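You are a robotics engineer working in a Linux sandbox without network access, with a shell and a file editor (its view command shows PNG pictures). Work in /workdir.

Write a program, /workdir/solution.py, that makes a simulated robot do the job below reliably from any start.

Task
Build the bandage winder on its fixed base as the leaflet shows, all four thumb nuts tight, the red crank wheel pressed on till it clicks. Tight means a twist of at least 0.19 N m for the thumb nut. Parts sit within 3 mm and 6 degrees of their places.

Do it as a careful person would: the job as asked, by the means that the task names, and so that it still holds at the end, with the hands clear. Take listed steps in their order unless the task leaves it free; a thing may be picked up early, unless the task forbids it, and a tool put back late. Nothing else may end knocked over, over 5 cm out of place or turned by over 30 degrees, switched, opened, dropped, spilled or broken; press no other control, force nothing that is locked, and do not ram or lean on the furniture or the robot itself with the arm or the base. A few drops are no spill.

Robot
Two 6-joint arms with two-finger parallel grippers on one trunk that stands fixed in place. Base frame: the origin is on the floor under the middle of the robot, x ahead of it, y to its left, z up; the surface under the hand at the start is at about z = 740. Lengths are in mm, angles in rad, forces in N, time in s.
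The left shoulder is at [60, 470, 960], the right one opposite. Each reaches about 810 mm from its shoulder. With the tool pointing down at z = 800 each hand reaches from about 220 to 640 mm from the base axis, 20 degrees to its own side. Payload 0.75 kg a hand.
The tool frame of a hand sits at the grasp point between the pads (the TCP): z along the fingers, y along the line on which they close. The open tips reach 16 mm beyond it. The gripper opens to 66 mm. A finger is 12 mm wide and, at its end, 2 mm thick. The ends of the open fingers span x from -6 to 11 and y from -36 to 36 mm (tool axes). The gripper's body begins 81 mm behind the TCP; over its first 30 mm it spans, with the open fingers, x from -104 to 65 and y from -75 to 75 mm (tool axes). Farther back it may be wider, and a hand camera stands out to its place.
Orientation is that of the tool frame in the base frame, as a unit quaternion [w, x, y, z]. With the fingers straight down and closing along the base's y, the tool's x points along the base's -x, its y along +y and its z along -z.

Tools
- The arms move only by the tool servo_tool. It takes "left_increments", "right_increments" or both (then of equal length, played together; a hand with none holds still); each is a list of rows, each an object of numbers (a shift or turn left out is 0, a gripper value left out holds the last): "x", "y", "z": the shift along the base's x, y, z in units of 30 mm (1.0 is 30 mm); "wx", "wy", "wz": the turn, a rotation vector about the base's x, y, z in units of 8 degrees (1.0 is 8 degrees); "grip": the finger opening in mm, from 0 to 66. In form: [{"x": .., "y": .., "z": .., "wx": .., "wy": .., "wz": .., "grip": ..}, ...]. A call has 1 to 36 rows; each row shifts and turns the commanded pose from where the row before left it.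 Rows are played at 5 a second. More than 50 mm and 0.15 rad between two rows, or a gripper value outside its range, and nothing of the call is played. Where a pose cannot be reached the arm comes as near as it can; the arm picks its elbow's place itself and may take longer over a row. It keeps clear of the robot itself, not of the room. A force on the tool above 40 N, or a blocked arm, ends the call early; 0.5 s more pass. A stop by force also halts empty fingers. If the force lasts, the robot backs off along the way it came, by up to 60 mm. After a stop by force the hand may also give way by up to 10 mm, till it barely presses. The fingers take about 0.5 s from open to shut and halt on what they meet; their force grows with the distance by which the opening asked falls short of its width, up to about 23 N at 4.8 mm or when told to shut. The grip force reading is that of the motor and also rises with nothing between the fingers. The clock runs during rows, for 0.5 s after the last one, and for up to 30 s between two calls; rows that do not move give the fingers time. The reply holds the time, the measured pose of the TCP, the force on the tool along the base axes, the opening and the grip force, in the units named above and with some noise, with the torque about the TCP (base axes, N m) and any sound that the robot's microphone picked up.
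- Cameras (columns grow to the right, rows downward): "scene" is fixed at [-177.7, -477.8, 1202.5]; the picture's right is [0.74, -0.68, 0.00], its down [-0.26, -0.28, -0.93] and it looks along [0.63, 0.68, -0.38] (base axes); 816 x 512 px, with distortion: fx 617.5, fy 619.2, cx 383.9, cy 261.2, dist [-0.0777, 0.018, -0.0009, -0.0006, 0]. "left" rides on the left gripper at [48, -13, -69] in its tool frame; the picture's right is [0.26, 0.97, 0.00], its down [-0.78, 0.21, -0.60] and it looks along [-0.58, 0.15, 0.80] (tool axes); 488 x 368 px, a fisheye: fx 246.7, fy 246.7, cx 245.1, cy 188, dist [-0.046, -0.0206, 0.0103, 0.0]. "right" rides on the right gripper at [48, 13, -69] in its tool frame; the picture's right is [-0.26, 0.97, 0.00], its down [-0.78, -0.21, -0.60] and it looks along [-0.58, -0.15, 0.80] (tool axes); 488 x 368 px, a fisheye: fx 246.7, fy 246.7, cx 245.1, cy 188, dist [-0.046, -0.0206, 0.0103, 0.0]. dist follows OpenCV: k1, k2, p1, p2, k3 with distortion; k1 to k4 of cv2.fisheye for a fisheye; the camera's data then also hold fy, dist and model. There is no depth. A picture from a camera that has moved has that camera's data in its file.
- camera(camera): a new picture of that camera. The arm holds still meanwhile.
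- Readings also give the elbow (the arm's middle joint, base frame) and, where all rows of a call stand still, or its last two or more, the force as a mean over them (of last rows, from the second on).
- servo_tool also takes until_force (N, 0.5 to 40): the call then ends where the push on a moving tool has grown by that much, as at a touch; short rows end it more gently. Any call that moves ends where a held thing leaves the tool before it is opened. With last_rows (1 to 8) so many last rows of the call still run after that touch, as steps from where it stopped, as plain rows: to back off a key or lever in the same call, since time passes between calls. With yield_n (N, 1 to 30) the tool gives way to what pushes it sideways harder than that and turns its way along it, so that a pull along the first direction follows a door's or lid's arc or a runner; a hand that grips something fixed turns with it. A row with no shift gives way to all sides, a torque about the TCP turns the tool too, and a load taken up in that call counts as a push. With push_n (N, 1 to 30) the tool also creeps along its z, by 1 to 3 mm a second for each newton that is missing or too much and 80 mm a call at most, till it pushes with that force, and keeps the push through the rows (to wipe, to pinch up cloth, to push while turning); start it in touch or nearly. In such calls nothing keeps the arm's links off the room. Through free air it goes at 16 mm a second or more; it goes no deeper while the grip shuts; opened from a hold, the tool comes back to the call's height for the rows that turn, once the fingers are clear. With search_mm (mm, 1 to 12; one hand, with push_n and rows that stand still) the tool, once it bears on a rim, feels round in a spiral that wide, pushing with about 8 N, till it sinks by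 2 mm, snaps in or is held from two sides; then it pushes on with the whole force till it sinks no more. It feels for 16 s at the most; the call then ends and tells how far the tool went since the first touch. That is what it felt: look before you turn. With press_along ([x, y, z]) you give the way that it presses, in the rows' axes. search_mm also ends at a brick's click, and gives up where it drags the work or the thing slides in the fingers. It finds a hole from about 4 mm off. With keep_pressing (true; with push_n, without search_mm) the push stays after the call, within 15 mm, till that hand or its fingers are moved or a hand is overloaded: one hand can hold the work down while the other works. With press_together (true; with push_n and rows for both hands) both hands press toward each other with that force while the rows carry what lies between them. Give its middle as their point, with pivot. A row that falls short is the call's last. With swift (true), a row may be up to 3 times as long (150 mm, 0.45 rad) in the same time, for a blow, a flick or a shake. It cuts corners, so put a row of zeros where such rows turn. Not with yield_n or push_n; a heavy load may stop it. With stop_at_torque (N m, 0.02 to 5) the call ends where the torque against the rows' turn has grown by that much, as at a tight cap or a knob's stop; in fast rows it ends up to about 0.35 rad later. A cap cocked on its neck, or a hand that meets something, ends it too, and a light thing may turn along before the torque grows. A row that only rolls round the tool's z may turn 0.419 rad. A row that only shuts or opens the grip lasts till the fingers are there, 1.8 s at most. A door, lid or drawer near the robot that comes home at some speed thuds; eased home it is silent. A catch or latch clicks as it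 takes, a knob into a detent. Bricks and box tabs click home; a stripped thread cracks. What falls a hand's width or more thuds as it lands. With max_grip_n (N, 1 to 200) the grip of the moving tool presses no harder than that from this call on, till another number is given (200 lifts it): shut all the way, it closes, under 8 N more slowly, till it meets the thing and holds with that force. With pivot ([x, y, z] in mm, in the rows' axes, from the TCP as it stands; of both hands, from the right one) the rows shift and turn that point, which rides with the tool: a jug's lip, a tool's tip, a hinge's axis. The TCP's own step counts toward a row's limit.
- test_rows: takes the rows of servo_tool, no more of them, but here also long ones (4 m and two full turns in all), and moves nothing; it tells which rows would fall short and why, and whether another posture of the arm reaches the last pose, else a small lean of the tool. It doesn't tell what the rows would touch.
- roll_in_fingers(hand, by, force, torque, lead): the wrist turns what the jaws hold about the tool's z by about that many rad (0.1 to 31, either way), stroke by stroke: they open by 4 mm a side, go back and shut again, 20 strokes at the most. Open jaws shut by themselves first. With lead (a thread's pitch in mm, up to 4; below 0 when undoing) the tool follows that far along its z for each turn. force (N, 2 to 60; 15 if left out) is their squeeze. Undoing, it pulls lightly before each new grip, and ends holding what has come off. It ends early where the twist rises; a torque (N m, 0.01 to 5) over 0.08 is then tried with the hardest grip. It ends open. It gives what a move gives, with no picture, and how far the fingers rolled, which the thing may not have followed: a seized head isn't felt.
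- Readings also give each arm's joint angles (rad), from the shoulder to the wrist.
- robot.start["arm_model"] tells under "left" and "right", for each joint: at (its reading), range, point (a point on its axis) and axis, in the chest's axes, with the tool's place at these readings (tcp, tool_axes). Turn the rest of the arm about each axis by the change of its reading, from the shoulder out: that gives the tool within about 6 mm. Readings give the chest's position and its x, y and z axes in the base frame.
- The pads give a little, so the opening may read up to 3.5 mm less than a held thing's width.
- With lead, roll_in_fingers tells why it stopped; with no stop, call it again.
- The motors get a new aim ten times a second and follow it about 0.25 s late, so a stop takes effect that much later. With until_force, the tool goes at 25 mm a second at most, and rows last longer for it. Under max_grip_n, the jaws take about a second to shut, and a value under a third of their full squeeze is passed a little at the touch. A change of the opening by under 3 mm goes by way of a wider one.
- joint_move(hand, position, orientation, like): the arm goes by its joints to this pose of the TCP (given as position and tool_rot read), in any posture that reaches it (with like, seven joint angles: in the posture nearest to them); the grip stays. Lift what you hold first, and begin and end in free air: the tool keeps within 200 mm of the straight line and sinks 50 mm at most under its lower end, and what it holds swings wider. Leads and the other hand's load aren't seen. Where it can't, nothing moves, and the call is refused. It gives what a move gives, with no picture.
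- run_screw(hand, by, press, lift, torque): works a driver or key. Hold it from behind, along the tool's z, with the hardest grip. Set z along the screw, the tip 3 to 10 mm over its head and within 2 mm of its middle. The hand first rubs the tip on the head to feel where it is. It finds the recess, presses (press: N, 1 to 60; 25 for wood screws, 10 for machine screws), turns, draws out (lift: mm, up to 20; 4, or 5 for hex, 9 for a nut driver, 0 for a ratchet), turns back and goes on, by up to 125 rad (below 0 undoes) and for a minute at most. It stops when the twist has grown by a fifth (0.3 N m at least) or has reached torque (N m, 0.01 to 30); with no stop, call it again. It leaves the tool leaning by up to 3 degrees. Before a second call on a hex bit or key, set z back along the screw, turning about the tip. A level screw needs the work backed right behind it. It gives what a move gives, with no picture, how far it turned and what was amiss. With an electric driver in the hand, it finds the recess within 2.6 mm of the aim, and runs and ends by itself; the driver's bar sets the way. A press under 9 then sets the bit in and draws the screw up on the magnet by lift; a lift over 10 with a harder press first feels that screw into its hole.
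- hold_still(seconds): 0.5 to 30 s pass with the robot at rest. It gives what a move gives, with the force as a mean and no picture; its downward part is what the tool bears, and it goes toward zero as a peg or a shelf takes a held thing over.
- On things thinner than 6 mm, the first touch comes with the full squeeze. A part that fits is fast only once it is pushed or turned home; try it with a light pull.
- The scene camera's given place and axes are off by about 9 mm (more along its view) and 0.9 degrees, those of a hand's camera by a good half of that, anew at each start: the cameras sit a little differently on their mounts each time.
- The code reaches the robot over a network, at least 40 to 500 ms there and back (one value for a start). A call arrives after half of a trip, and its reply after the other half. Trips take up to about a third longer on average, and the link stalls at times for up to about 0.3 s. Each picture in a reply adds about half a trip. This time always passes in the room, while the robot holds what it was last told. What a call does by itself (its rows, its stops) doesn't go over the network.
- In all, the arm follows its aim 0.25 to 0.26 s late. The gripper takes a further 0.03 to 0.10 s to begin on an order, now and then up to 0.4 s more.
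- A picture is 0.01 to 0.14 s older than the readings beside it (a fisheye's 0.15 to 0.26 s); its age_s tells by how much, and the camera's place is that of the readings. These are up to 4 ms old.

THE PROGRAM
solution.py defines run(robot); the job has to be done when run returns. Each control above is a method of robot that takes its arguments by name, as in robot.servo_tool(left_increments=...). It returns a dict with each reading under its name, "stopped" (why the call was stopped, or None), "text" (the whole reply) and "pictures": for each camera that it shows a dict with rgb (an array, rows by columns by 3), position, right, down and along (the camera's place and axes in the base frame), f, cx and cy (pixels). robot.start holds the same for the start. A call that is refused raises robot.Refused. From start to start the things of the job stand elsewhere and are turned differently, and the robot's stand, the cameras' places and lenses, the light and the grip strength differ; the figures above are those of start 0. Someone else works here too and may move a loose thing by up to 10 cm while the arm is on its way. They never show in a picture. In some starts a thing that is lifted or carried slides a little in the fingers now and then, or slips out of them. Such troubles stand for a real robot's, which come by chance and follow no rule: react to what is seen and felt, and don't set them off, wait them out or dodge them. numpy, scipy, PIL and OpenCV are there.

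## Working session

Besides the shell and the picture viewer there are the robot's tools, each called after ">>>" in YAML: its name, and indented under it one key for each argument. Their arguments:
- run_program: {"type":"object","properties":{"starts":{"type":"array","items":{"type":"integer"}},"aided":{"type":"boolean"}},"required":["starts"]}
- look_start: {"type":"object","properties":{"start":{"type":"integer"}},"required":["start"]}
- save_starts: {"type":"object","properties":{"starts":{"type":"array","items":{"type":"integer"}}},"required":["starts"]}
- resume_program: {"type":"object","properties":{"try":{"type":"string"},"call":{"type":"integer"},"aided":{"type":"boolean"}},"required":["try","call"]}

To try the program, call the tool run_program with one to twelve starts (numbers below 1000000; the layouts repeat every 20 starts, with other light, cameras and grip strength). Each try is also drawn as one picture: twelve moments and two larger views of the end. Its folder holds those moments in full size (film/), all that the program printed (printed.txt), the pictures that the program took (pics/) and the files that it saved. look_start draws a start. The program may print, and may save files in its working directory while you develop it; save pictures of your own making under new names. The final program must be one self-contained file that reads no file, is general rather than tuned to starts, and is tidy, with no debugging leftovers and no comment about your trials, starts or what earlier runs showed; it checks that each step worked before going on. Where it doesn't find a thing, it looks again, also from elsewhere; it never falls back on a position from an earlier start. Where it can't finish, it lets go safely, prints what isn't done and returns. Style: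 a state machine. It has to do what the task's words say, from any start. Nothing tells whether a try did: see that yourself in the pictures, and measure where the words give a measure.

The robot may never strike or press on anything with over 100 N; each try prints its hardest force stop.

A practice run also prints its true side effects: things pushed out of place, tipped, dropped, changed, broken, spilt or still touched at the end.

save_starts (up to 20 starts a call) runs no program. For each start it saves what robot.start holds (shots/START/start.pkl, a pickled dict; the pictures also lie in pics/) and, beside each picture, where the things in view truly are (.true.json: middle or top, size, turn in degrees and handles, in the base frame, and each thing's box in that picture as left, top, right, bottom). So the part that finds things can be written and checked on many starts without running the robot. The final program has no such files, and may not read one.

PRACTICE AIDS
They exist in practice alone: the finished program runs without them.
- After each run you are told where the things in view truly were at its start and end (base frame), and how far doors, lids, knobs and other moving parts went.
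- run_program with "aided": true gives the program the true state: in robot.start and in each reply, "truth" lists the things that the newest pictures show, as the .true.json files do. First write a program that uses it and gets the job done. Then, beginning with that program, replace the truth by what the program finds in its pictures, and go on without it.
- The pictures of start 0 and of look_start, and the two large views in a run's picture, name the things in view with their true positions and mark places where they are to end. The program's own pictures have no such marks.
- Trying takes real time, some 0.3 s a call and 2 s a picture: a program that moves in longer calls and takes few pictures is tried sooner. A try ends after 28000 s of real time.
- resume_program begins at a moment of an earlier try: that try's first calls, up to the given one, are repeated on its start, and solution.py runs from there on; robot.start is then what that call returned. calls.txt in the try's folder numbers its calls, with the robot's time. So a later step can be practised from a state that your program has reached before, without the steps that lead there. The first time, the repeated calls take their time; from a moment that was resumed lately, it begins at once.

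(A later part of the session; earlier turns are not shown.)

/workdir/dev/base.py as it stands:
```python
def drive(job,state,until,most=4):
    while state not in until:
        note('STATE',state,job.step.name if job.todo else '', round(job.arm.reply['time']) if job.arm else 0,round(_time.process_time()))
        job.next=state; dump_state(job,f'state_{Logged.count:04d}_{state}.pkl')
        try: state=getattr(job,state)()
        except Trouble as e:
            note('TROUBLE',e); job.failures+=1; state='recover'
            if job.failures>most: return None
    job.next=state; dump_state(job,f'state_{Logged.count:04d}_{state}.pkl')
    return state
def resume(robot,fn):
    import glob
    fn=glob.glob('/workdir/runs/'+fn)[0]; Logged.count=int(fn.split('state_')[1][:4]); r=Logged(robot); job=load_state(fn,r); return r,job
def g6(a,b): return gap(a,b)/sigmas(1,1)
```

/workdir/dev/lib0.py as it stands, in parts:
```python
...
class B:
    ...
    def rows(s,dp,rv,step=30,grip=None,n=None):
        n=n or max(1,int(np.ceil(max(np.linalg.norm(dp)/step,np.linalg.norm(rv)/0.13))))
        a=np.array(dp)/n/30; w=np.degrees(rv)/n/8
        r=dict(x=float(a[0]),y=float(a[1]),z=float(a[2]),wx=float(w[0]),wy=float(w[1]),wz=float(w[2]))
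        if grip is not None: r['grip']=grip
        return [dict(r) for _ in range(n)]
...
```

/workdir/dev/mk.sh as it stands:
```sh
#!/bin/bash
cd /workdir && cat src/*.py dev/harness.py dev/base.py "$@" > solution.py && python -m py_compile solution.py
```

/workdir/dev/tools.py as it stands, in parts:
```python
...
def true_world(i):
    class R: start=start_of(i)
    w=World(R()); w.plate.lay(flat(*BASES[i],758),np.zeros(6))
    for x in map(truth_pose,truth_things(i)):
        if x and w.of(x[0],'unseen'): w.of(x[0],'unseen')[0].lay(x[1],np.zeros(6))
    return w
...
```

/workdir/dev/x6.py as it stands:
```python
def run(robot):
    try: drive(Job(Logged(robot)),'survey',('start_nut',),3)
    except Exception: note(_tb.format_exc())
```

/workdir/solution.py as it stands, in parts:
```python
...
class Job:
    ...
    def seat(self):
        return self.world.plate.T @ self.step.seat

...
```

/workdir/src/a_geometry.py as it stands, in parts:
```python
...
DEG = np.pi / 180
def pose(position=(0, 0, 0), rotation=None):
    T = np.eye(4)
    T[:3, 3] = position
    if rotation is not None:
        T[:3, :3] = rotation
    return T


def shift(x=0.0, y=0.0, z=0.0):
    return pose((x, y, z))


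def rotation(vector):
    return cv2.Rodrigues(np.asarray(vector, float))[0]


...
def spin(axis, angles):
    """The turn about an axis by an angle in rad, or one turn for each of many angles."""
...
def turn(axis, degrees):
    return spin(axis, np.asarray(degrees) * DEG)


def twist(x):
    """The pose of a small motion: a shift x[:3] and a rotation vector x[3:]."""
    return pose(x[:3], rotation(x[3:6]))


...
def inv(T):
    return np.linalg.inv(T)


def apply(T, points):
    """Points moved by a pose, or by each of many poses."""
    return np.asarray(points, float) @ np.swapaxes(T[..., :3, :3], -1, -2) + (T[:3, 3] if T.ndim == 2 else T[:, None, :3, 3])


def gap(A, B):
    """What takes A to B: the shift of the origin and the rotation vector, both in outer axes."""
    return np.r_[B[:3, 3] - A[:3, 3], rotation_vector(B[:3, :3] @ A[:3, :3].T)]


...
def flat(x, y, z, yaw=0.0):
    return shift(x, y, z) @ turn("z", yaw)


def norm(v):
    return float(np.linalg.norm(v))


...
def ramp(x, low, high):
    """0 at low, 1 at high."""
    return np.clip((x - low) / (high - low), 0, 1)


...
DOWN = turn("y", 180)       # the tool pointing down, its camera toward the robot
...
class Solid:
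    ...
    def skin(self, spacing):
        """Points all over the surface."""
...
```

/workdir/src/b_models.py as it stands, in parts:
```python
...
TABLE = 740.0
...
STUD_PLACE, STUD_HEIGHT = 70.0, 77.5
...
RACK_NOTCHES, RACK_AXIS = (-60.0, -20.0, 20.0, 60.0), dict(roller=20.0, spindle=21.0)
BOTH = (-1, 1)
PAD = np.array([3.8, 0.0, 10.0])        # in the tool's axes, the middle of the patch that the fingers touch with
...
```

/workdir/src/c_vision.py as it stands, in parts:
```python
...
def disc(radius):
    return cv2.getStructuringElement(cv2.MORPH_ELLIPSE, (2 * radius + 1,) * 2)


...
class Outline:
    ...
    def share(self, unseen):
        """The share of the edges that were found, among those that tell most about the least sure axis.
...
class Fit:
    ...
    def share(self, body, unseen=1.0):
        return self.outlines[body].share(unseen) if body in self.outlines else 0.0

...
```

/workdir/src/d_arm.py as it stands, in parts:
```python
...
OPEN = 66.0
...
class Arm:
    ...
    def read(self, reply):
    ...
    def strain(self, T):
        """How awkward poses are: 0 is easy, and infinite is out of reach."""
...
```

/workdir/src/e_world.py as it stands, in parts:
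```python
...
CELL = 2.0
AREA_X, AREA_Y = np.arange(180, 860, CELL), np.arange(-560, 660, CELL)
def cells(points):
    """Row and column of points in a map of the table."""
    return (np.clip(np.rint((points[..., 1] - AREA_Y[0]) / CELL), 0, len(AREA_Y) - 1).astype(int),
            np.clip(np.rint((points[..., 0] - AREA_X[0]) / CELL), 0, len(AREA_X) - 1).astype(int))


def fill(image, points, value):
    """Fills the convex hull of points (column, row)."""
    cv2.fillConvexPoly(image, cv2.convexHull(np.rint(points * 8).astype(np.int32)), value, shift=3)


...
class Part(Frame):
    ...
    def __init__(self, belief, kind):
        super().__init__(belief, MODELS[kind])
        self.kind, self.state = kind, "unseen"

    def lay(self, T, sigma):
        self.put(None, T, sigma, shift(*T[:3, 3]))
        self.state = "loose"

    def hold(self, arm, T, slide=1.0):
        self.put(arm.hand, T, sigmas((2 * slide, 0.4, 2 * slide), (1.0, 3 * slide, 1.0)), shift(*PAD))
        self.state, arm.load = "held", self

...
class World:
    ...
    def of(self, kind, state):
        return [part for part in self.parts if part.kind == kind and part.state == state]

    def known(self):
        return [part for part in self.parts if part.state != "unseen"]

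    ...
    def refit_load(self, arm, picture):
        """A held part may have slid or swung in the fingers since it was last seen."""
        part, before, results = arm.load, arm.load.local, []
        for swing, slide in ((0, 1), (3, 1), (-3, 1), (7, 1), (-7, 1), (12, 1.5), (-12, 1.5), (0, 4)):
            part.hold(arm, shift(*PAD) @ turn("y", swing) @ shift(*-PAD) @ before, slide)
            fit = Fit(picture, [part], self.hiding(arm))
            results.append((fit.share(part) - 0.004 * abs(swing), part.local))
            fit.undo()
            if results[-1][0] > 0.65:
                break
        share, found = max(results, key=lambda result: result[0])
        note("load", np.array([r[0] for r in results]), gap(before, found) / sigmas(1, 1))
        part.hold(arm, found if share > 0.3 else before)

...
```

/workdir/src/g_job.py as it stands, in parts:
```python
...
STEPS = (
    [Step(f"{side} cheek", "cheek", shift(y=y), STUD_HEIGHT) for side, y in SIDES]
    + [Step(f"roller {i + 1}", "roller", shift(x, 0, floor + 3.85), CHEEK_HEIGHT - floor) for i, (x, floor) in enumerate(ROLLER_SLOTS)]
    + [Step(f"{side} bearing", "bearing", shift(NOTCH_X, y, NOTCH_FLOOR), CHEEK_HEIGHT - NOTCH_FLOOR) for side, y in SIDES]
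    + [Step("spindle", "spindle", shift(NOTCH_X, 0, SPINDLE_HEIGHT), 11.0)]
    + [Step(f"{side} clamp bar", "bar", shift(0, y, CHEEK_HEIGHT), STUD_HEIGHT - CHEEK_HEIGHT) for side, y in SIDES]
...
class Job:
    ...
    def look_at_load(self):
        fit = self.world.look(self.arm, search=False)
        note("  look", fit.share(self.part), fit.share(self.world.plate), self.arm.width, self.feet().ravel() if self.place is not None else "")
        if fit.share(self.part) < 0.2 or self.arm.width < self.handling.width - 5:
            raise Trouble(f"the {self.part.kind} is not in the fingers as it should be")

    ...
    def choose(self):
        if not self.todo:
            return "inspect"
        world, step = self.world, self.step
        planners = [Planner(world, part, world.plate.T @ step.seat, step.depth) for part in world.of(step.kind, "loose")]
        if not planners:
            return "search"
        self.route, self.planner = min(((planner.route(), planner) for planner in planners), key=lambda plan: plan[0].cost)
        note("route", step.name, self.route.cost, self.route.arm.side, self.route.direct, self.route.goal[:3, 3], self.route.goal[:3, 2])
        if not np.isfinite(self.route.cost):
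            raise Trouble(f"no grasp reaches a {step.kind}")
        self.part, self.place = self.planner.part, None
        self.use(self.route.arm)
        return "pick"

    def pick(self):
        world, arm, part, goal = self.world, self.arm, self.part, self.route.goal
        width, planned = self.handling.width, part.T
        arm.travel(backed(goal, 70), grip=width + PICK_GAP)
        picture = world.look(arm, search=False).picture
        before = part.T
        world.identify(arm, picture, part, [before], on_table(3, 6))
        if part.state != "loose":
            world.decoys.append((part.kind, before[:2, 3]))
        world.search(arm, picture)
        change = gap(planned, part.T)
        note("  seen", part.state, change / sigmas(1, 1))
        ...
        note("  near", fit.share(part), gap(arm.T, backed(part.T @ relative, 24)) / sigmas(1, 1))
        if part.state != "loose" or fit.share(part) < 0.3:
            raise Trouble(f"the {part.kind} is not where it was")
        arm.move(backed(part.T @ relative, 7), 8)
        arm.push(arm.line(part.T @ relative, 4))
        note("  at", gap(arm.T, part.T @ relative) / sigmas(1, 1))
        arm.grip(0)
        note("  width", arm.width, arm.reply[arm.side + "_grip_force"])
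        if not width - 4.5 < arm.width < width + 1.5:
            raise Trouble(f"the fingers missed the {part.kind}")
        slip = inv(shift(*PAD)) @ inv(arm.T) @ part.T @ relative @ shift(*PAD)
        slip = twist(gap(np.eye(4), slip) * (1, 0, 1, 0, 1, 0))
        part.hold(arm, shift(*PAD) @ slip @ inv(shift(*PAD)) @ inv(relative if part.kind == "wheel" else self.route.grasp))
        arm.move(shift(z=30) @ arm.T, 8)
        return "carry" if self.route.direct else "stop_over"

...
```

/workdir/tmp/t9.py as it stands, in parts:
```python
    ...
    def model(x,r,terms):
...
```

```bash
cd /workdir && cat > src/f_plan.py <<'EOF'


# ---------------------------------------------------------------------------------------------
# Choosing an arm, a grasp and, where one grasp will not do, a place to put a part down in between
# ---------------------------------------------------------------------------------------------
TILTS = (0, 10, 20, 27, 34, 40, 45, 49, -10, -20, -28, -35, -41, -46)
HALF_TURNS = turn("z", [0, 180])
ALL_TURNS = turn("z", range(0, 360, 10))
ROLLS = turn("y", [0, -12, 12, -24, 24])
ONCE = turn("z", [0])
# How a part is handled: its width between the fingers; the spots at which it is gripped, each with
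# what speaks against seating it so; the hand's yaws; the turns that leave the part the same on the
# table and in its seat; and the points that go into the seat.
Handling = namedtuple("Handling", "width spots yaws lying seated feet")
HOLES, JOURNALS, MIDDLE = [(a * STUD_PLACE, 0, 0) for a in BOTH], [(0, a * STUD_PLACE, 0) for a in BOTH], [(0, 0, 0)]
HANDLING = dict(
    cheek=Handling(15.8, [(-12, 0, 44, 0), (15, 0, 44, 0.3), (-36, 0, 44, 1.5), (-64, 0, 44, 9), (64, 0, 44, 9)],
                   (0, 180), ONCE, ONCE, HOLES),
    roller=Handling(13.8, [(0, 0, 1, 0), (0, -20, 1, 0.3), (0, 20, 1, 0.3)], (90, 270), ROLLS,
                    np.vstack([half @ ROLLS for half in HALF_TURNS]), JOURNALS),
    bearing=Handling(22.8, [(0, 0, 10, 0), (-7, 0, 13, 0.8), (7, 0, 13, 0.8)], (0, 180), ONCE, HALF_TURNS,
                     [(a * 11, 0, 0) for a in BOTH]),
    spindle=Handling(14.6, [(0, -5, 1, 0), (0, -25, 1, 0.3), (0, 15, 1, 0.3)], (90, 270), ROLLS, ROLLS, JOURNALS),
    bar=Handling(15.8, [(0, 0, 9.5, 0)] + [(a * x, 0, 9.5, cost) for x, cost in ((20, 0.3), (42, 2), (66, 9)) for a in BOTH],
                 (0, 180), ONCE, HALF_TURNS, HOLES),
    nut=Handling(24.6, [(0, 0, 11, 0)], (0,), ALL_TURNS, ALL_TURNS, MIDDLE),
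    wheel=Handling(51.8, [(0, 0, 11, 0)], (0,), ALL_TURNS, ALL_TURNS, MIDDLE))
PICK_GAP, RELEASE_GAP = 14.0, 8.0       # by so much the fingers open wider than the part
# goal is the hand's pose to take a part with, and grasp the same in the part's axes once the fingers
# have lined it up; direct tells whether the part goes straight to its seat.
Route = namedtuple("Route", "cost arm goal opening grasp direct skewed")


@functools.cache
def grasps(kind):
    """Poses of the hand in the axes of a part, and what speaks against taking it and seating it so."""
    handling, poses, costs = HANDLING[kind], [], []
    for (*spot, cost), yaw, tilt in itertools.product(handling.spots, handling.yaws, TILTS):
        poses.append(flat(*spot, yaw) @ turn("y", -tilt) @ DOWN @ shift(*-PAD))
        costs.append((tilt / 40) ** 2 + np.array([0.1 * cost, cost]))
    return np.array(poses), *np.transpose(costs)


def backed(T, distance):
    """Poses of the hand, drawn back halfway between straight up and its own axis."""
    way = (0, 0, 1) - T[..., :3, 2]
    T = T.copy()
    T[..., :3, 3] += distance * way / np.linalg.norm(way, axis=-1, keepdims=True)
    return T


def skew(T, lean, yaw):
    """Poses of the hand, leaned toward a finger and turned about the upright, both about the pads."""
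    about = spin("z", np.arctan2(-T[..., 0, 1], T[..., 1, 1]))
    about[..., :3, 3] = T[..., :3, :3] @ PAD + T[..., :3, 3]
    return about @ shift(z=0.1 * abs(lean)) @ turn("z", yaw) @ turn("x", lean) @ inv(about) @ T


class Room:
    """The heights of all that stands on the table, but for one part."""

    MARGINS = (2, 4, 6, 9, 14, 24)

    def __init__(self, world, without):
        tops = np.zeros_like(world.strangers)
        for part in world.known():
            own = np.zeros_like(tops)
            for solid in sorted(part.model.solids, key=lambda solid: apply(part.T, solid.points)[:, 2].max()):
                points = apply(part.T, solid.points)
                fill(own, (points[:, :2] - (AREA_X[0], AREA_Y[0])) / CELL, points[:, 2].max() - TABLE)
            if part.state == "loose":
                world.strangers[cv2.dilate(own, disc(6)) > 0] = 0
            if part is not without:
                tops = np.maximum(tops, own)
        self.tops, self.strangers = (np.dstack([cv2.dilate(heights, disc(int(margin / CELL) - 1)) for margin in self.MARGINS])
                                     for heights in (tops, world.strangers))

    def clearance(self, points, maps):
        """By how much points clear the things in maps, up to the widest margin."""
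        (rows, columns), heights = cells(points), points[..., 2] - TABLE
        widest, clearance = maps[rows, columns, -1], np.full(heights.shape, float(self.MARGINS[-1]))
        near = (widest > 0) & (heights - widest < self.MARGINS[-1])
        tops = maps[rows[near], columns[near]]
        clearance[near] = np.minimum(self.MARGINS, np.where(tops > 0, heights[near, None] - tops, np.inf)).max(axis=1)
        return clearance

    def crowding(self, poses, points):
        """What speaks against a hand at each of the poses."""
        points, body = apply(poses, points), points[:, 2] < -20
        parts, strangers = self.clearance(points, self.tops), self.clearance(points, self.strangers).min(axis=1)
        parts[:, body] = np.minimum(parts[:, body], points[:, body, 2] - TABLE) - 3
        parts = parts.min(axis=1)
        return np.where(parts > 0.5, 3 / np.maximum(parts, 0.5), np.inf) + 6 * ramp(strangers, 24, 0) ** 2


class Planner:
    """Plans for one part that is to go to a seat, into which it sinks by depth."""

    DETOUR = 2.5

    def __init__(self, world, part, seat, depth):
        self.world, self.part, self.seat, self.depth, self.room = world, part, seat, depth, Room(world, part)
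        self.handling = HANDLING[part.kind]
        self.grasps, self.oddness, unfitness = grasps(part.kind)
        self.onward = {arm: self.seating(arm, self.grasps).min(axis=1) + unfitness for arm in world.arms}

    def costs(self, arm, poses, opening, way=(0, 0, 30), crowded=True):
        """What speaks against hand poses at which a part is gripped or let go; way is where the part comes from."""
        flats = poses.reshape(-1, 4, 4)
        costs = arm.strain(flats) + 5 * flats[:, 2, 1] ** 2
        chosen = np.flatnonzero(np.isfinite(costs))
        flats, points = flats[chosen], arm.points(opening)
        costs[chosen] += 0.3 * np.maximum(arm.strain(shift(*way) @ flats), arm.strain(backed(flats, 50)))
        if crowded and len(chosen):
            costs[chosen] += np.maximum(*[self.room.crowding(backed(flats, back), points) for back in (0, 30)])
        return costs.reshape(poses.shape[:-2])

    def taking(self, T, grasps):
        """Hand poses (grasps x turns) that take the part from T."""
        return (T @ self.handling.lying)[..., None, :, :, :] @ grasps[:, None]

    def seating(self, arm, grasps):
        """What speaks against the hand poses (grasps x turns) that put the part into its seat."""
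        poses = self.seat @ self.handling.seated @ grasps[:, None]
        costs = self.costs(arm, poses, self.handling.width + RELEASE_GAP, self.seat[:3, 2] * (self.depth + 10))
        if self.part.kind == "nut":
            costs = costs + 20 / np.maximum(np.sum(costs < 6, axis=1, keepdims=True), 0.5)
        return costs

    def routes(self, lean=0, yaw=0):
        skewed = bool(lean or yaw)
        poses = skew(self.taking(self.part.T, self.grasps), lean, yaw)
        opening = (self.handling.width + 14 * abs(np.sin(yaw * DEG))) / np.cos(yaw * DEG) + PICK_GAP
        detour = self.DETOUR + min(costs.min() for costs in self.onward.values()) + (lean / 20) ** 2 + (yaw / 25) ** 2
        for arm in self.world.arms:
            costs = self.costs(arm, poses, min(opening, OPEN))
            for k, (turned, cost) in enumerate(zip(costs.argmin(axis=1), costs.min(axis=1))):
                taken = arm, poses[k, turned], min(opening, OPEN), self.grasps[k]
                if not skewed:
                    yield Route(cost + self.onward[arm][k], *taken, True, skewed)
                if self.part.kind not in RACK_AXIS:
                    yield Route(cost + self.oddness[k] + detour, *taken, False, skewed)

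    def route(self, skewed):
        """The best route with a hand that is square to the part, or with one that is skewed."""
        yaws = (0, -15, 15, -30, 30, -45, 45) if len(self.handling.lying) == 1 else (0,)
        skews = itertools.product((0, -10, 10, -20, 20, -28, 28), yaws) if skewed else [(0, 0)]
        routes = sorted((route for angles in skews for route in self.routes(*angles)), key=lambda route: route.cost)
        for route in routes[:8]:
            if not np.isfinite(route.cost) or route.direct or np.isfinite(self.stopover(route.arm, route.grasp)[0]):
                return route
        return next(route for route in routes if route.direct)

    def stopover(self, arm, grasp):
        """A free place on the table that this grasp reaches and a better one takes the part on from."""
        yaws = range(0, 360, 30) if len(self.handling.lying) == 1 else [0]
        places = np.array([flat(x, y, TABLE, yaw) for x in range(290, 600, 30) for y in range(-280, 420, 30) for yaw in yaws])
        outline = apply(places, self.part.model.skin[::3] * (1, 1, 0))
        room = np.minimum(self.room.clearance(outline, self.room.tops), self.room.clearance(outline, self.room.strangers)).min(axis=1)
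        free = (room >= 9) & (outline[..., 0].min(axis=1) > 255)
        places, tightness = places[free], 1.5 * ramp(room[free], 24, 9)
        useful = [(other, np.argsort(costs)[:6]) for other, costs in self.onward.items()]

        def totals(places, crowded):
            opening = self.handling.width + PICK_GAP
            here = self.costs(arm, places[:, None] @ self.handling.lying @ grasp, opening, crowded=crowded)
            on = [(self.costs(other, self.taking(places[:, None], self.grasps[best]), opening, crowded=crowded).min(axis=2)
                   + self.onward[other][best]).min(axis=1) for other, best in useful]
            return here + np.min(on, axis=0)[:, None]

        likely = np.argsort(totals(places, False).min(axis=1) + tightness + np.arange(len(places)) * 0.013 % 0.1)[:30]
        costs = totals(places[likely], True) + tightness[likely, None]
        place, turned = np.unravel_index(costs.argmin(), costs.shape)
        return costs[place, turned], places[likely[place]] @ self.handling.lying[turned]


def best_route(planners):
    """The best route for any of several like parts, and its planner.  A skewed hand is the last resort."""
    for skewed in (False, True):
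        route, planner = min(((planner.route(skewed), planner) for planner in planners), key=lambda plan: plan[0].cost)
        if route.cost < 5 + Planner.DETOUR + min(costs.min() for costs in planner.onward.values()):
            break
    return route, planner
EOF
cat > tmp/w2.py <<'EOF'
exec(open('/workdir/dev/tools.py').read())
def tl(T): return int(round(np.arccos(-T[2,2])/DEG))
for i in map(int,sys.argv[1:]):
    w=true_world(i); out=[]; t0=time.time()
    for st in STEPS:
        kind=st.kind; seat=w.plate.T@st.seat
        if not w.of(kind,'loose'): out.append('no '+kind); continue
        txt=''
        for k in range(3):
            r,pl=best_route([Planner(w,p,seat,st.depth) for p in w.of(kind,'loose')])
            txt+=f'{r.arm.side[0]}{tl(r.goal)}:{r.cost:.1f}'+(f'SKEW({np.arcsin(r.goal[2,1])/DEG:.0f},{r.opening:.0f})' if r.skewed else '')
            if r.direct or not np.isfinite(r.cost): break
            c2,P=pl.stopover(r.arm,r.grasp); txt+=f'>({c2:.1f})>'
            pl.part.lay(P,np.zeros(6))
        pl.part.lay(seat,np.zeros(6)); pl.part.state='mounted'; out.append(kind[:2]+' '+txt)
    print(i,round(time.time()-t0),' | '.join(out),flush=True)
EOF
export OMP_NUM_THREADS=1; (python tmp/w2.py 0 2 4 6 8 10 12 14 16 18 > tmp/o1.txt 2>&1 &) ; timeout 560 python tmp/w2.py 1 3 5 7 9 11 13 15 17 19 > tmp/o2.txt 2>&1; sleep 15; cat tmp/o1.txt tmp/o2.txt
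```

```text
0 69 ch l28:1.3 | ch r0:2.8>(0.4)>l0:0.3 | ro l0:0.5 | ro l0:0.7 | ro l0:0.8 | be l0:0.5 | be l20:0.8 | sp l0:0.5 | ba l10:1.3 | ba r0:3.4>(1.0)>l0:0.9 | nu l34:3.2 | nu r0:3.6>(1.2)>l0:1.1 | nu r34:3.2 | nu r34:4.7>(1.2)>l0:1.1 | wh l10:3.9>(1.5)>r28:1.3
2 45 ch l0:0.3 | ch r0:3.2>(0.8)>l20:0.7 | ro l0:0.5 | ro l0:0.8 | ro l0:0.8 | be l10:0.5 | be l22:5.9SKEW(-10,37)>(1.2)>l27:1.0 | sp l10:0.7 | ba r0:3.4>(1.0)>l0:0.9 | ba r20:3.9>(1.2)>l20:1.0 | nu l34:3.0 | nu l20:1.8 | nu r28:2.8 | nu r46:8.1>(1.4)>l0:1.0 | wh l0:4.1>(1.6)>r28:1.5
4 58 ch r10:2.8>(2.3)>l10:0.6 | ch r35:1.7 | ro l10:0.5 | ro l0:0.8 | ro l10:0.9 | be l10:0.5 | be l41:3.1 | sp l16:1.1 | ba l10:1.0 | ba r35:1.5 | nu r49:4.1 | nu r0:4.7>(2.3)>l20:2.2 | nu r20:2.0 | nu r0:3.5>(1.2)>l0:1.0 | wh l0:3.6>(1.2)>r20:1.1
6 49 ch r0:2.8>(0.4)>l0:0.3 | ch r0:3.2>(0.8)>l20:0.7 | ro l0:0.5 | ro l0:0.8 | ro l0:0.8 | be l0:0.5 | be l27:1.2 | sp l10:0.7 | ba r10:3.5>(1.0)>l0:0.9 | ba r41:6.3>(1.3)>l20:1.2 | nu l34:3.0 | nu l40:4.0 | nu r28:2.8 | nu r0:3.5>(1.2)>l0:1.0 | wh l0:4.1>(1.7)>r28:1.5
8 37 ch r10:3.0>(0.5)>l10:0.4 | ch r46:2.2 | ro l10:0.8 | ro l0:0.9 | ro l10:1.3 | be l20:0.8 | be l0:10.2>(7.7)>l46:7.5 | sp l28:1.6 | ba r0:3.5>(1.1)>l10:1.0 | ba l40:9.7SKEW(-20,34)>(2.7)>l41:2.6 | nu l49:7.0 | nu l28:3.0 | nu l27:2.5 | nu r0:3.5>(1.2)>l0:1.0 | wh l27:5.1>(2.2)>r35:2.1
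10 38 ch l0:0.3 | ch r28:1.3 | ro l0:0.5 | ro l0:0.8 | ro l0:0.8 | be l0:0.5 | be l28:1.2 | sp l10:0.6 | ba r0:3.4>(1.1)>l10:1.0 | ba r20:1.1 | nu r35:3.1 | nu l0:1.1 | nu r0:1.3 | nu r0:3.6>(1.2)>l0:1.1 | wh l10:3.3>(0.9)>r20:0.7
12 45 ch r20:3.7>(0.5)>l10:0.4 | ch r28:5.6>(2.4)>r46:2.2 | ro l10:0.8 | ro l0:0.9 | ro l10:1.3 | be l20:0.7 | be l47:17.1SKEW(28,41)>(7.7)>r46:7.5 | sp l28:1.5 | ba r0:3.5>(1.1)>l10:1.0 | ba r41:2.6 | nu r49:7.0 | nu l45:5.3 | nu r27:2.5 | nu r0:3.5>(1.2)>l0:1.0 | wh l0:4.6>(2.2)>r35:2.1
14 45 ch r0:2.8>(0.7)>l10:0.6 | ch r10:3.3>(0.8)>l20:0.7 | ro l0:0.5 | ro l0:0.8 | ro l0:0.8 | be l0:0.5 | be l28:1.2 | sp l10:0.7 | ba r22:4.9SKEW(10,34)>(1.8)>l20:1.2 | ba r39:10.6SKEW(-28,40)>(1.3)>l20:1.1 | nu l34:3.0 | nu l10:1.6 | nu r28:2.8 | nu r0:3.5>(1.2)>l0:1.0 | wh l0:4.0>(1.6)>r28:1.5
16 28 ch l28:1.0 | ch r46:3.2 | ro l0:0.5 | ro l0:0.8 | ro l0:0.8 | be l0:0.5 | be l27:1.9 | sp l10:0.6 | ba r0:3.4>(2.5)>l20:1.1 | ba l28:7.2SKEW(-20,34)>(1.2)>l20:1.1 | nu r35:3.1 | nu l0:1.1 | nu r0:1.3 | nu l0:1.1 | wh l10:3.3>(0.9)>r20:0.7
1 53 ch r0:2.8>(0.4)>l0:0.3 | ch l40:4.4>(0.8)>l20:0.7 | ro l0:0.5 | ro l0:0.8 | ro l0:0.8 | be l0:0.5 | be l35:3.2 | sp l10:0.6 | ba r0:3.4>(1.0)>l0:0.9 | ba r10:3.6>(1.2)>l20:1.0 | nu l34:3.0 | nu l35:3.3 | nu r28:2.8 | nu r0:3.5>(1.2)>l0:1.0 | wh l10:4.1>(1.6)>r28:1.5
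3 53 ch l34:1.4 | ch r20:0.7 | ro l0:0.5 | ro l0:0.8 | ro l0:0.8 | be l10:0.7 | be r28:1.3 | sp l10:0.6 | ba r0:3.4>(1.3)>l0:1.0 | ba r20:1.1 | nu r35:3.1 | nu r0:3.6>(1.3)>l0:1.1 | nu r0:1.3 | nu r0:3.6>(1.2)>l0:1.1 | wh l0:3.2>(0.9)>r20:0.7
5 22 ch r35:3.6>(0.5)>l10:0.3 | ch l34:4.3>(0.8)>l20:0.7 | ro l0:0.5 | ro l0:0.8 | ro l0:0.8 | be l0:0.5 | be l27:1.7 | sp l10:0.6 | ba r0:3.4>(1.1)>l10:1.0 | ba r0:3.5>(1.2)>l20:1.0 | nu l34:3.0 | nu l40:4.0 | nu r28:2.8 | nu l41:3.8 | wh r28:1.5
7 37 ch r0:2.8>(0.4)>l0:0.3 | ch r20:3.6>(0.8)>l20:0.7 | ro l0:0.5 | ro l0:0.8 | ro l0:0.8 | be l0:0.5 | be l27:2.2 | sp l0:0.7 | ba r0:3.4>(1.1)>l0:0.9 | ba r36:6.4SKEW(-10,30)>(1.3)>l20:1.0 | nu l34:3.0 | nu l10:1.7 | nu r28:2.8 | nu l27:3.8 | wh l0:4.1>(1.7)>r28:1.5
9 41 ch r10:2.8>(3.1)>l0:0.3 | ch r28:1.2 | ro l10:0.5 | ro l0:0.8 | ro l10:0.9 | be l10:0.7 | be r40:5.7 | sp l10:0.8 | ba l28:1.9 | ba r35:1.5 | nu l49:4.1 | nu l20:2.3 | nu r20:2.0 | nu r0:3.5>(1.2)>l0:1.0 | wh l0:3.6>(1.2)>r20:1.1
11 54 ch r0:2.8>(0.5)>l10:0.3 | ch l35:5.3>(0.8)>l20:0.7 | ro l0:0.5 | ro l0:0.8 | ro l0:0.8 | be l0:0.5 | be l28:1.0 | sp l10:0.7 | ba r0:3.4>(1.2)>l10:1.0 | ba r0:3.6>(1.2)>l20:1.0 | nu l34:3.0 | nu l27:2.1 | nu r28:2.8 | nu r0:3.5>(1.2)>l0:1.0 | wh l0:4.0>(1.7)>r28:1.5
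13 35 ch r0:2.8>(1.9)>l10:0.7 | ch r20:3.4>(0.9)>l20:0.8 | ro l0:0.5 | ro l0:0.8 | ro l0:0.9 | be l0:0.5 | be l27:1.0 | sp l16:0.9 | ba r0:3.4>(1.1)>l0:1.0 | ba r10:3.6>(1.2)>l20:1.0 | nu l34:3.0 | nu l10:1.7 | nu r28:2.8 | nu l34:5.6 | wh l0:4.0>(1.7)>r28:1.5
15 54 ch l20:1.1 | ch r27:3.7>(0.8)>l20:0.7 | ro l0:0.5 | ro l0:0.8 | ro l0:0.8 | be l30:4.6SKEW(-10,41)>(0.6)>l0:0.5 | be l35:8.1SKEW(-10,48)>(1.2)>l27:1.0 | sp l10:0.7 | ba r0:3.5>(1.0)>l0:0.9 | ba r10:3.7>(1.2)>l20:1.0 | nu l34:3.1 | nu l35:3.5 | nu r28:2.8 | nu r0:3.5>(1.2)>l0:1.0 | wh l10:4.1>(1.7)>r28:1.5
17 28 ch r10:2.9>(1.9)>l20:0.7 | ch r10:3.4>(0.8)>l20:0.7 | ro l0:0.5 | ro l0:0.8 | ro l0:0.8 | be l0:0.5 | be l27:1.0 | sp l10:0.7 | ba r0:3.4>(3.5)>l20:1.1 | ba r0:3.5>(1.6)>l27:1.4 | nu l34:3.0 | nu l10:1.7 | nu l0:1.1 | nu l20:4.5 | wh l0:4.0>(1.7)>r28:1.5
19 27 ch r10:2.8>(1.1)>l20:0.8 | ch r20:0.8 | ro l0:0.5 | ro l0:0.8 | ro l0:0.8 | be l0:0.5 | be l34:4.4 | sp l10:0.6 | ba r0:3.4>(3.5)>l20:1.6 | ba r20:1.1 | nu r35:3.1 | nu l0:1.1 | nu r0:1.3 | nu l10:1.1 | wh l10:3.3>(0.9)>r20:0.7
```

```bash
cd /workdir && python - <<'EOF'
def sub(fn,a,b,n=1):
    s=open(fn).read(); assert a in s,(fn,a); open(fn,'w').write(s.replace(a,b,n))
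g='src/g_job.py'
sub(g,'''min(((planner.route(), planner) for planner in planners), key=lambda plan: plan[0].cost)''','best_route(planners)')
sub(g,'''self.route.direct, self.route.goal[:3, 3]''','''self.route.direct, self.route.skewed, self.route.goal[:3, 3]''')
sub(g,'''grip=width + PICK_GAP)''','''grip=self.route.opening)''')
sub(g,'''        if not width - 4.5 < arm.width < width + 1.5:''','''        if not width - 4.5 < arm.width < (self.route.opening - 1 if self.route.skewed else width + 1.5):''')
sub(g,'''        slip = twist(gap(np.eye(4), slip) * (1, 0, 1, 0, 1, 0))
        part.hold(arm, shift(*PAD) @ slip @ inv(shift(*PAD)) @ inv(relative if part.kind == "wheel" else self.route.grasp))
''','''        slip = shift(*PAD) @ twist(gap(np.eye(4), slip) * (1, 0, 1, 0, 1, 0)) @ shift(*-PAD)
        part.hold(arm, slip @ inv(relative if part.kind == "wheel" else self.route.grasp))
        part.unturned = slip @ inv(relative) if self.route.skewed and len(self.handling.lying) == 1 else None
''')
e='src/e_world.py'
sub(e,'''        self.kind, self.state = kind, "unseen"
''','''        self.kind, self.state = kind, "unseen"
        self.unturned = None        # its pose in a skewed hand, in case the fingers have not lined it up
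''')
sub(e,'''        for swing, slide in ((0, 1), (3, 1), (-3, 1), (7, 1), (-7, 1), (12, 1.5), (-12, 1.5), (0, 4)):
            part.hold(arm, shift(*PAD) @ turn("y", swing) @ shift(*-PAD) @ before, slide)
''','''        guesses = [(swing, slide, shift(*PAD) @ turn("y", swing) @ shift(*-PAD) @ before) for swing, slide
                   in ((0, 1), (3, 1), (-3, 1), (7, 1), (-7, 1), (12, 1.5), (-12, 1.5), (0, 4))]
        if part.unturned is not None:
            way = gap(shift(*-PAD) @ before, shift(*-PAD) @ part.unturned)[3:]
            guesses += [(0, 2, shift(*PAD) @ pose(rotation=rotation(way * share)) @ shift(*-PAD) @ before) for share in (0.25, 0.5, 0.75, 1)]
        for swing, slide, guess in guesses:
            part.hold(arm, guess, slide)
''')
sub(g,'''        if fit.share(self.part) < 0.2 or self.arm''','''        if (fit.share(self.part) < 0.2 and self.place is not None) or self.arm''')
EOF
dev/mk.sh dev/x6.py
```

```text
(no output)
```

>>> run_program:
  starts: [0,1,3,8,11,14,16,19]
  aided: true

```text
start 0: the program ran to its end; ended at 86 s after 31 calls; force stops 0; side effects: bw cheek is still touched; picture: runs/012_start0/film.png
truly, at the start (base frame, mm): winder cheek middle [579.0, 133.0, 768.0], turned 4.0 degrees; brass bearing middle [460.0, 528.0, 750.0], turned 5.0 degrees; clamp bar middle [458.0, -147.0, 746.0], turned -112.0 degrees; winder cheek middle [405.0, -42.0, 768.0], turned -77.0 degrees; brass bearing middle [625.0, 318.0, 750.0], turned 18.0 degrees; clamp bar middle [358.0, 37.0, 746.0], turned 95.0 degrees; guide roller middle [347.0, 379.0, 760.0], turned 3.0 degrees; guide roller middle [387.0, 382.0, 760.0], turned 3.0 degrees; guide roller middle [427.0, 384.0, 760.0], turned 3.0 degrees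; winder spindle middle [468.0, 376.0, 761.0], turned 3.0 degrees; thumb nut middle [527.0, -19.0, 748.0], turned -173.0 degrees; thumb nut middle [497.0, 29.0, 748.0], turned -110.0 degrees; thumb nut middle [377.0, -239.0, 748.0], turned -173.0 degrees; thumb nut middle [496.0, -222.0, 748.0], turned -153.0 degrees; crank wheel middle [278.0, 433.0, 762.0], turned -98.0 degrees; round face mask middle [425.0, -335.0, 767.0], turned 90.0 degrees
truly, at the end (base frame, mm): winder cheek middle [580.0, 133.0, 789.0], turned 4.0 degrees; brass bearing middle [460.0, 528.0, 750.0], turned 5.0 degrees; clamp bar middle [458.0, -147.0, 746.0], turned -112.0 degrees; winder cheek middle [405.0, -42.0, 768.0], turned -77.0 degrees; brass bearing middle [625.0, 318.0, 750.0], turned 18.0 degrees; clamp bar middle [358.0, 37.0, 746.0], turned 95.0 degrees; guide roller middle [347.0, 379.0, 760.0], turned 3.0 degrees; guide roller middle [387.0, 382.0, 760.0], turned 3.0 degrees; guide roller middle [427.0, 384.0, 760.0], turned 3.0 degrees; winder spindle middle [468.0, 376.0, 761.0], turned 3.0 degrees; thumb nut middle [527.0, -19.0, 748.0], turned -173.0 degrees; thumb nut middle [497.0, 29.0, 748.0], turned -110.0 degrees; thumb nut middle [377.0, -239.0, 748.0], turned -173.0 degrees; thumb nut middle [496.0, -222.0, 748.0], turned -153.0 degrees; crank wheel middle [278.0, 433.0, 762.0], turned -98.0 degrees; bandage winder leaflet middle [763.0, 72.0, 873.0], turned -92.0 degrees

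start 1: the program ran to its end; ended at 240 s after 89 calls; force stops 0; side effects: bw cheek is still touched; picture: runs/012_start1/film.png
truly, at the start (base frame, mm): winder cheek middle [523.0, -33.0, 768.0], turned 71.0 degrees; brass bearing middle [379.0, 291.0, 750.0], turned -46.0 degrees; clamp bar middle [491.0, -152.0, 746.0], turned -85.0 degrees; winder cheek middle [472.0, -98.0, 768.0], turned -86.0 degrees; brass bearing middle [733.0, 336.0, 750.0], turned -84.0 degrees; clamp bar middle [590.0, -260.0, 746.0], turned 57.0 degrees; guide roller middle [480.0, 333.0, 760.0], turned 11.0 degrees; guide roller middle [519.0, 341.0, 760.0], turned 11.0 degrees; guide roller middle [559.0, 348.0, 760.0], turned 11.0 degrees; winder spindle middle [600.0, 346.0, 761.0], turned 11.0 degrees; thumb nut middle [446.0, -293.0, 748.0], turned -47.0 degrees; thumb nut middle [474.0, -242.0, 748.0], turned 99.0 degrees; thumb nut middle [337.0, -153.0, 748.0], turned -103.0 degrees; thumb nut middle [322.0, 239.0, 748.0], turned 65.0 degrees; crank wheel middle [334.0, 491.0, 762.0], turned 118.0 degrees; solution cup middle [380.0, -385.0, 758.0], turned -90.0 degrees
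truly, at the end (base frame, mm): winder cheek middle [523.0, -33.0, 768.0], turned 71.0 degrees; brass bearing middle [379.0, 291.0, 750.0], turned -46.0 degrees; clamp bar middle [491.0, -152.0, 746.0], turned -85.0 degrees; winder cheek middle [318.0, -9.0, 793.0], turned 180.0 degrees; brass bearing middle [733.0, 336.0, 750.0], turned -84.0 degrees; clamp bar middle [590.0, -260.0, 746.0], turned 57.0 degrees; guide roller middle [559.0, 348.0, 760.0], turned 11.0 degrees; winder spindle middle [600.0, 346.0, 761.0], turned 11.0 degrees; thumb nut middle [446.0, -293.0, 748.0], turned -47.0 degrees; thumb nut middle [474.0, -242.0, 748.0], turned 99.0 degrees; thumb nut middle [337.0, -153.0, 748.0], turned -103.0 degrees; thumb nut middle [322.0, 239.0, 748.0], turned 65.0 degrees; crank wheel middle [334.0, 491.0, 762.0], turned 118.0 degrees; solution cup middle [380.0, -385.0, 758.0], turned -90.0 degrees; tank seal middle [380.0, -480.0, 747.0], turned -90.0 degrees; round face mask middle [475.0, -385.0, 767.0], turned 90.0 degrees

start 3: the program ran to its end; ended at 87 s after 31 calls; force stops 0; side effects: bw cheek is still touched; picture: runs/012_start3/film.png
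truly, at the start (base frame, mm): winder cheek middle [582.0, 126.0, 768.0], turned -179.0 degrees; brass bearing middle [293.0, 140.0, 750.0], turned -139.0 degrees; clamp bar middle [453.0, -226.0, 746.0], turned -87.0 degrees; winder cheek middle [442.0, -151.0, 768.0], turned -107.0 degrees; brass bearing middle [402.0, -85.0, 750.0], turned 176.0 degrees; clamp bar middle [500.0, -282.0, 746.0], turned 84.0 degrees; guide roller middle [399.0, 315.0, 760.0], turned 0.0 degrees; guide roller middle [439.0, 315.0, 760.0], turned 0.0 degrees; guide roller middle [479.0, 315.0, 760.0], turned 0.0 degrees; winder spindle middle [519.0, 305.0, 761.0], turned 0.0 degrees; thumb nut middle [318.0, -103.0, 748.0], turned 166.0 degrees; thumb nut middle [434.0, -336.0, 748.0], turned 179.0 degrees; thumb nut middle [280.0, -236.0, 748.0], turned 44.0 degrees; thumb nut middle [332.0, -292.0, 748.0], turned -128.0 degrees; crank wheel middle [591.0, 310.0, 762.0], turned -2.0 degrees; notched rest middle [460.0, 315.0, 751.0], turned -90.0 degrees
truly, at the end (base frame, mm): winder cheek middle [581.0, 125.0, 789.0], turned -179.0 degrees; clamp bar middle [453.0, -226.0, 746.0], turned -87.0 degrees; winder cheek middle [442.0, -151.0, 768.0], turned -107.0 degrees; brass bearing middle [402.0, -85.0, 750.0], turned 176.0 degrees; clamp bar middle [500.0, -282.0, 746.0], turned 84.0 degrees; guide roller middle [399.0, 315.0, 760.0], turned 0.0 degrees; guide roller middle [439.0, 315.0, 760.0], turned 0.0 degrees; guide roller middle [479.0, 315.0, 760.0], turned 0.0 degrees; winder spindle middle [519.0, 305.0, 761.0], turned 0.0 degrees; thumb nut middle [318.0, -103.0, 748.0], turned 166.0 degrees; thumb nut middle [434.0, -336.0, 748.0], turned 179.0 degrees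; thumb nut middle [280.0, -236.0, 748.0], turned 44.0 degrees; thumb nut middle [332.0, -292.0, 748.0], turned -128.0 degrees; crank wheel middle [591.0, 310.0, 762.0], turned -2.0 degrees; notched rest middle [460.0, 315.0, 751.0], turned -90.0 degrees; bandage winder leaflet middle [735.0, -57.0, 873.0], turned -82.0 degrees

start 8: the program ran to its end; ended at 134 s after 46 calls; force stops 0; side effects: bw cheek is still touched; picture: runs/012_start8/film.png
truly, at the start (base frame, mm): winder cheek middle [509.0, -87.0, 768.0], turned -76.0 degrees; brass bearing middle [345.0, 300.0, 750.0], turned 17.0 degrees; clamp bar middle [687.0, 126.0, 746.0], turned 3.0 degrees; winder cheek middle [604.0, -161.0, 768.0], turned -104.0 degrees; brass bearing middle [464.0, 459.0, 750.0], turned 91.0 degrees; clamp bar middle [569.0, -325.0, 746.0], turned -115.0 degrees; guide roller middle [440.0, 350.0, 760.0], turned -8.0 degrees; guide roller middle [480.0, 345.0, 760.0], turned -8.0 degrees; guide roller middle [519.0, 339.0, 760.0], turned -8.0 degrees; winder spindle middle [557.0, 324.0, 761.0], turned -8.0 degrees; thumb nut middle [359.0, 96.0, 748.0], turned 105.0 degrees; thumb nut middle [356.0, 253.0, 748.0], turned 178.0 degrees; thumb nut middle [363.0, -23.0, 748.0], turned -13.0 degrees; thumb nut middle [415.0, -239.0, 748.0], turned -64.0 degrees; crank wheel middle [662.0, 264.0, 762.0], turned -123.0 degrees; notched rest middle [500.0, 342.0, 751.0], turned -98.0 degrees
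truly, at the end (base frame, mm): winder cheek middle [297.0, -37.0, 793.0], turned -180.0 degrees; brass bearing middle [345.0, 300.0, 750.0], turned 17.0 degrees; clamp bar middle [687.0, 126.0, 746.0], turned 3.0 degrees; winder cheek middle [604.0, -161.0, 768.0], turned -104.0 degrees; clamp bar middle [569.0, -325.0, 746.0], turned -115.0 degrees; guide roller middle [440.0, 350.0, 760.0], turned -8.0 degrees; guide roller middle [480.0, 345.0, 760.0], turned -8.0 degrees; winder spindle middle [557.0, 324.0, 761.0], turned -8.0 degrees; thumb nut middle [359.0, 96.0, 748.0], turned 105.0 degrees; thumb nut middle [356.0, 253.0, 748.0], turned 178.0 degrees; thumb nut middle [363.0, -23.0, 748.0], turned -13.0 degrees; thumb nut middle [415.0, -239.0, 748.0], turned -64.0 degrees; crank wheel middle [662.0, 264.0, 762.0], turned -123.0 degrees; solution cup middle [430.0, -435.0, 758.0], turned -90.0 degrees; tank seal middle [430.0, -530.0, 747.0], turned -90.0 degrees; round face mask middle [525.0, -435.0, 767.0], turned 90.0 degrees

start 11: the program ran to its end; ended at 172 s after 67 calls; force stops 0; side effects: bw cheek is still touched; picture: runs/012_start11/film.png
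truly, at the start (base frame, mm): winder cheek middle [570.0, -16.0, 768.0], turned 83.0 degrees; brass bearing middle [287.0, 217.0, 750.0], turned -172.0 degrees; clamp bar middle [526.0, -171.0, 746.0], turned 72.0 degrees; winder cheek middle [445.0, -92.0, 768.0], turned -90.0 degrees; brass bearing middle [312.0, 96.0, 750.0], turned -11.0 degrees; clamp bar middle [354.0, -260.0, 746.0], turned 97.0 degrees; guide roller middle [467.0, 322.0, 760.0], turned 20.0 degrees; guide roller middle [505.0, 336.0, 760.0], turned 20.0 degrees; guide roller middle [542.0, 350.0, 760.0], turned 20.0 degrees; winder spindle middle [583.0, 354.0, 761.0], turned 20.0 degrees; thumb nut middle [324.0, 39.0, 748.0], turned -39.0 degrees; thumb nut middle [384.0, -180.0, 748.0], turned 23.0 degrees; thumb nut middle [544.0, -258.0, 748.0], turned -48.0 degrees; thumb nut middle [330.0, -103.0, 748.0], turned 25.0 degrees; crank wheel middle [529.0, 498.0, 762.0], turned 97.0 degrees; notched rest middle [524.0, 343.0, 751.0], turned -70.0 degrees
truly, at the end (base frame, mm): winder cheek middle [356.0, 374.0, 800.0], turned 180.0 degrees; brass bearing middle [287.0, 217.0, 750.0], turned -172.0 degrees; clamp bar middle [526.0, -171.0, 746.0], turned 72.0 degrees; winder cheek middle [354.0, -12.0, 768.0], turned -90.0 degrees; brass bearing middle [312.0, 96.0, 750.0], turned -11.0 degrees; clamp bar middle [354.0, -260.0, 746.0], turned 97.0 degrees; guide roller middle [467.0, 322.0, 760.0], turned 20.0 degrees; guide roller middle [505.0, 336.0, 760.0], turned 20.0 degrees; guide roller middle [542.0, 350.0, 760.0], turned 20.0 degrees; winder spindle middle [583.0, 354.0, 761.0], turned 20.0 degrees; thumb nut middle [324.0, 39.0, 748.0], turned -39.0 degrees; thumb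 nut middle [384.0, -180.0, 748.0], turned 23.0 degrees; thumb nut middle [544.0, -258.0, 748.0], turned -48.0 degrees; thumb nut middle [330.0, -103.0, 748.0], turned 25.0 degrees; crank wheel middle [529.0, 498.0, 762.0], turned 97.0 degrees; notched rest middle [524.0, 343.0, 751.0], turned -70.0 degrees

start 14: the program ran to its end; ended at 134 s after 47 calls; force stops 0; side effects: bw cheek is still touched; picture: runs/012_start14/film.png
truly, at the start (base frame, mm): winder cheek middle [472.0, -32.0, 768.0], turned 118.0 degrees; brass bearing middle [399.0, 532.0, 750.0], turned 103.0 degrees; clamp bar middle [659.0, -92.0, 746.0], turned 44.0 degrees; winder cheek middle [490.0, -103.0, 768.0], turned -88.0 degrees; brass bearing middle [620.0, 398.0, 750.0], turned -49.0 degrees; clamp bar middle [644.0, -262.0, 746.0], turned 14.0 degrees; guide roller middle [423.0, 390.0, 760.0], turned 6.0 degrees; guide roller middle [463.0, 394.0, 760.0], turned 6.0 degrees; guide roller middle [502.0, 398.0, 760.0], turned 6.0 degrees; winder spindle middle [543.0, 392.0, 761.0], turned 6.0 degrees; thumb nut middle [342.0, 148.0, 748.0], turned 142.0 degrees; thumb nut middle [357.0, -140.0, 748.0], turned -2.0 degrees; thumb nut middle [399.0, -245.0, 748.0], turned -40.0 degrees; thumb nut middle [327.0, 19.0, 748.0], turned 171.0 degrees; crank wheel middle [323.0, 262.0, 762.0], turned -81.0 degrees; notched rest middle [483.0, 396.0, 751.0], turned -84.0 degrees
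truly, at the end (base frame, mm): winder cheek middle [472.0, -32.0, 768.0], turned 118.0 degrees; brass bearing middle [399.0, 532.0, 750.0], turned 103.0 degrees; clamp bar middle [659.0, -92.0, 746.0], turned 44.0 degrees; winder cheek middle [289.0, -95.0, 792.0], turned 180.0 degrees; clamp bar middle [644.0, -262.0, 746.0], turned 14.0 degrees; guide roller middle [502.0, 398.0, 760.0], turned 6.0 degrees; winder spindle middle [543.0, 392.0, 761.0], turned 6.0 degrees; thumb nut middle [357.0, -140.0, 748.0], turned -2.0 degrees; thumb nut middle [399.0, -245.0, 748.0], turned -40.0 degrees; thumb nut middle [327.0, 19.0, 748.0], turned 171.0 degrees; crank wheel middle [323.0, 262.0, 762.0], turned -81.0 degrees; solution cup middle [380.0, -385.0, 758.0], turned -90.0 degrees; tank seal middle [380.0, -480.0, 747.0], turned -90.0 degrees; round face mask middle [475.0, -385.0, 767.0], turned 90.0 degrees; splash guard middle [475.0, -480.0, 756.0], turned -90.0 degrees; mist chamber middle [570.0, -385.0, 777.0], turned 90.0 degrees

start 16: the program ran to its end; ended at 100 s after 32 calls; force stops 0; side effects: bw cheek is still touched; picture: runs/012_start16/film.png
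truly, at the start (base frame, mm): winder cheek middle [360.0, -91.0, 768.0], turned -107.0 degrees; brass bearing middle [323.0, 246.0, 750.0], turned -131.0 degrees; clamp bar middle [577.0, 36.0, 746.0], turned 162.0 degrees; winder cheek middle [642.0, -126.0, 768.0], turned -105.0 degrees; brass bearing middle [614.0, 150.0, 750.0], turned 68.0 degrees; clamp bar middle [485.0, -305.0, 746.0], turned -69.0 degrees; guide roller middle [416.0, 330.0, 760.0], turned 13.0 degrees; guide roller middle [455.0, 339.0, 760.0], turned 13.0 degrees; guide roller middle [494.0, 348.0, 760.0], turned 13.0 degrees; winder spindle middle [535.0, 347.0, 761.0], turned 13.0 degrees; thumb nut middle [297.0, 154.0, 748.0], turned 51.0 degrees; thumb nut middle [351.0, -231.0, 748.0], turned -2.0 degrees; thumb nut middle [482.0, -173.0, 748.0], turned 88.0 degrees; thumb nut middle [297.0, 30.0, 748.0], turned 46.0 degrees; crank wheel middle [320.0, 386.0, 762.0], turned -11.0 degrees; notched rest middle [475.0, 344.0, 751.0], turned -77.0 degrees
truly, at the end (base frame, mm): winder cheek middle [360.0, -89.0, 793.0], turned -107.0 degrees; brass bearing middle [323.0, 246.0, 750.0], turned -131.0 degrees; clamp bar middle [577.0, 36.0, 746.0], turned 162.0 degrees; winder cheek middle [642.0, -126.0, 768.0], turned -105.0 degrees; brass bearing middle [614.0, 150.0, 750.0], turned 68.0 degrees; clamp bar middle [485.0, -305.0, 746.0], turned -69.0 degrees; guide roller middle [455.0, 339.0, 760.0], turned 13.0 degrees; guide roller middle [494.0, 348.0, 760.0], turned 13.0 degrees; winder spindle middle [535.0, 347.0, 761.0], turned 13.0 degrees; thumb nut middle [297.0, 154.0, 748.0], turned 51.0 degrees; thumb nut middle [351.0, -231.0, 748.0], turned -2.0 degrees; thumb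 nut middle [482.0, -173.0, 748.0], turned 88.0 degrees; thumb nut middle [297.0, 30.0, 748.0], turned 46.0 degrees; crank wheel middle [320.0, 386.0, 762.0], turned -11.0 degrees; solution cup middle [330.0, -435.0, 758.0], turned -90.0 degrees; tank seal middle [330.0, -530.0, 747.0], turned -90.0 degrees

start 19: the program ran to its end; ended at 133 s after 47 calls; force stops 0; side effects: bw cheek is still touched; picture: runs/012_start19/film.png
truly, at the start (base frame, mm): winder cheek middle [535.0, -67.0, 768.0], turned -76.0 degrees; brass bearing middle [611.0, 192.0, 750.0], turned 130.0 degrees; clamp bar middle [470.0, -210.0, 746.0], turned -90.0 degrees; winder cheek middle [539.0, -158.0, 768.0], turned -76.0 degrees; brass bearing middle [302.0, 234.0, 750.0], turned -87.0 degrees; clamp bar middle [381.0, -328.0, 746.0], turned -116.0 degrees; guide roller middle [396.0, 275.0, 760.0], turned 2.0 degrees; guide roller middle [436.0, 276.0, 760.0], turned 2.0 degrees; guide roller middle [476.0, 278.0, 760.0], turned 2.0 degrees; winder spindle middle [516.0, 269.0, 761.0], turned 2.0 degrees; thumb nut middle [263.0, -90.0, 748.0], turned 145.0 degrees; thumb nut middle [309.0, 99.0, 748.0], turned -12.0 degrees; thumb nut middle [340.0, -127.0, 748.0], turned -103.0 degrees; thumb nut middle [268.0, 43.0, 748.0], turned 36.0 degrees; crank wheel middle [321.0, 345.0, 762.0], turned 1.0 degrees; notched rest middle [457.0, 277.0, 751.0], turned -88.0 degrees
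truly, at the end (base frame, mm): winder cheek middle [535.0, -67.0, 768.0], turned -76.0 degrees; brass bearing middle [611.0, 192.0, 750.0], turned 130.0 degrees; clamp bar middle [470.0, -210.0, 746.0], turned -90.0 degrees; winder cheek middle [349.0, -67.0, 788.0], turned -120.0 degrees; brass bearing middle [302.0, 234.0, 750.0], turned -87.0 degrees; clamp bar middle [381.0, -328.0, 746.0], turned -116.0 degrees; guide roller middle [436.0, 276.0, 760.0], turned 2.0 degrees; guide roller middle [476.0, 278.0, 760.0], turned 2.0 degrees; winder spindle middle [516.0, 269.0, 761.0], turned 2.0 degrees; thumb nut middle [263.0, -90.0, 748.0], turned 145.0 degrees; thumb nut middle [309.0, 99.0, 748.0], turned -12.0 degrees; thumb nut middle [340.0, -127.0, 748.0], turned -103.0 degrees; thumb nut middle [268.0, 43.0, 748.0], turned 36.0 degrees; crank wheel middle [321.0, 345.0, 762.0], turned 1.0 degrees; solution cup middle [330.0, -435.0, 758.0], turned -90.0 degrees; tank seal middle [330.0, -530.0, 747.0], turned -90.0 degrees
```

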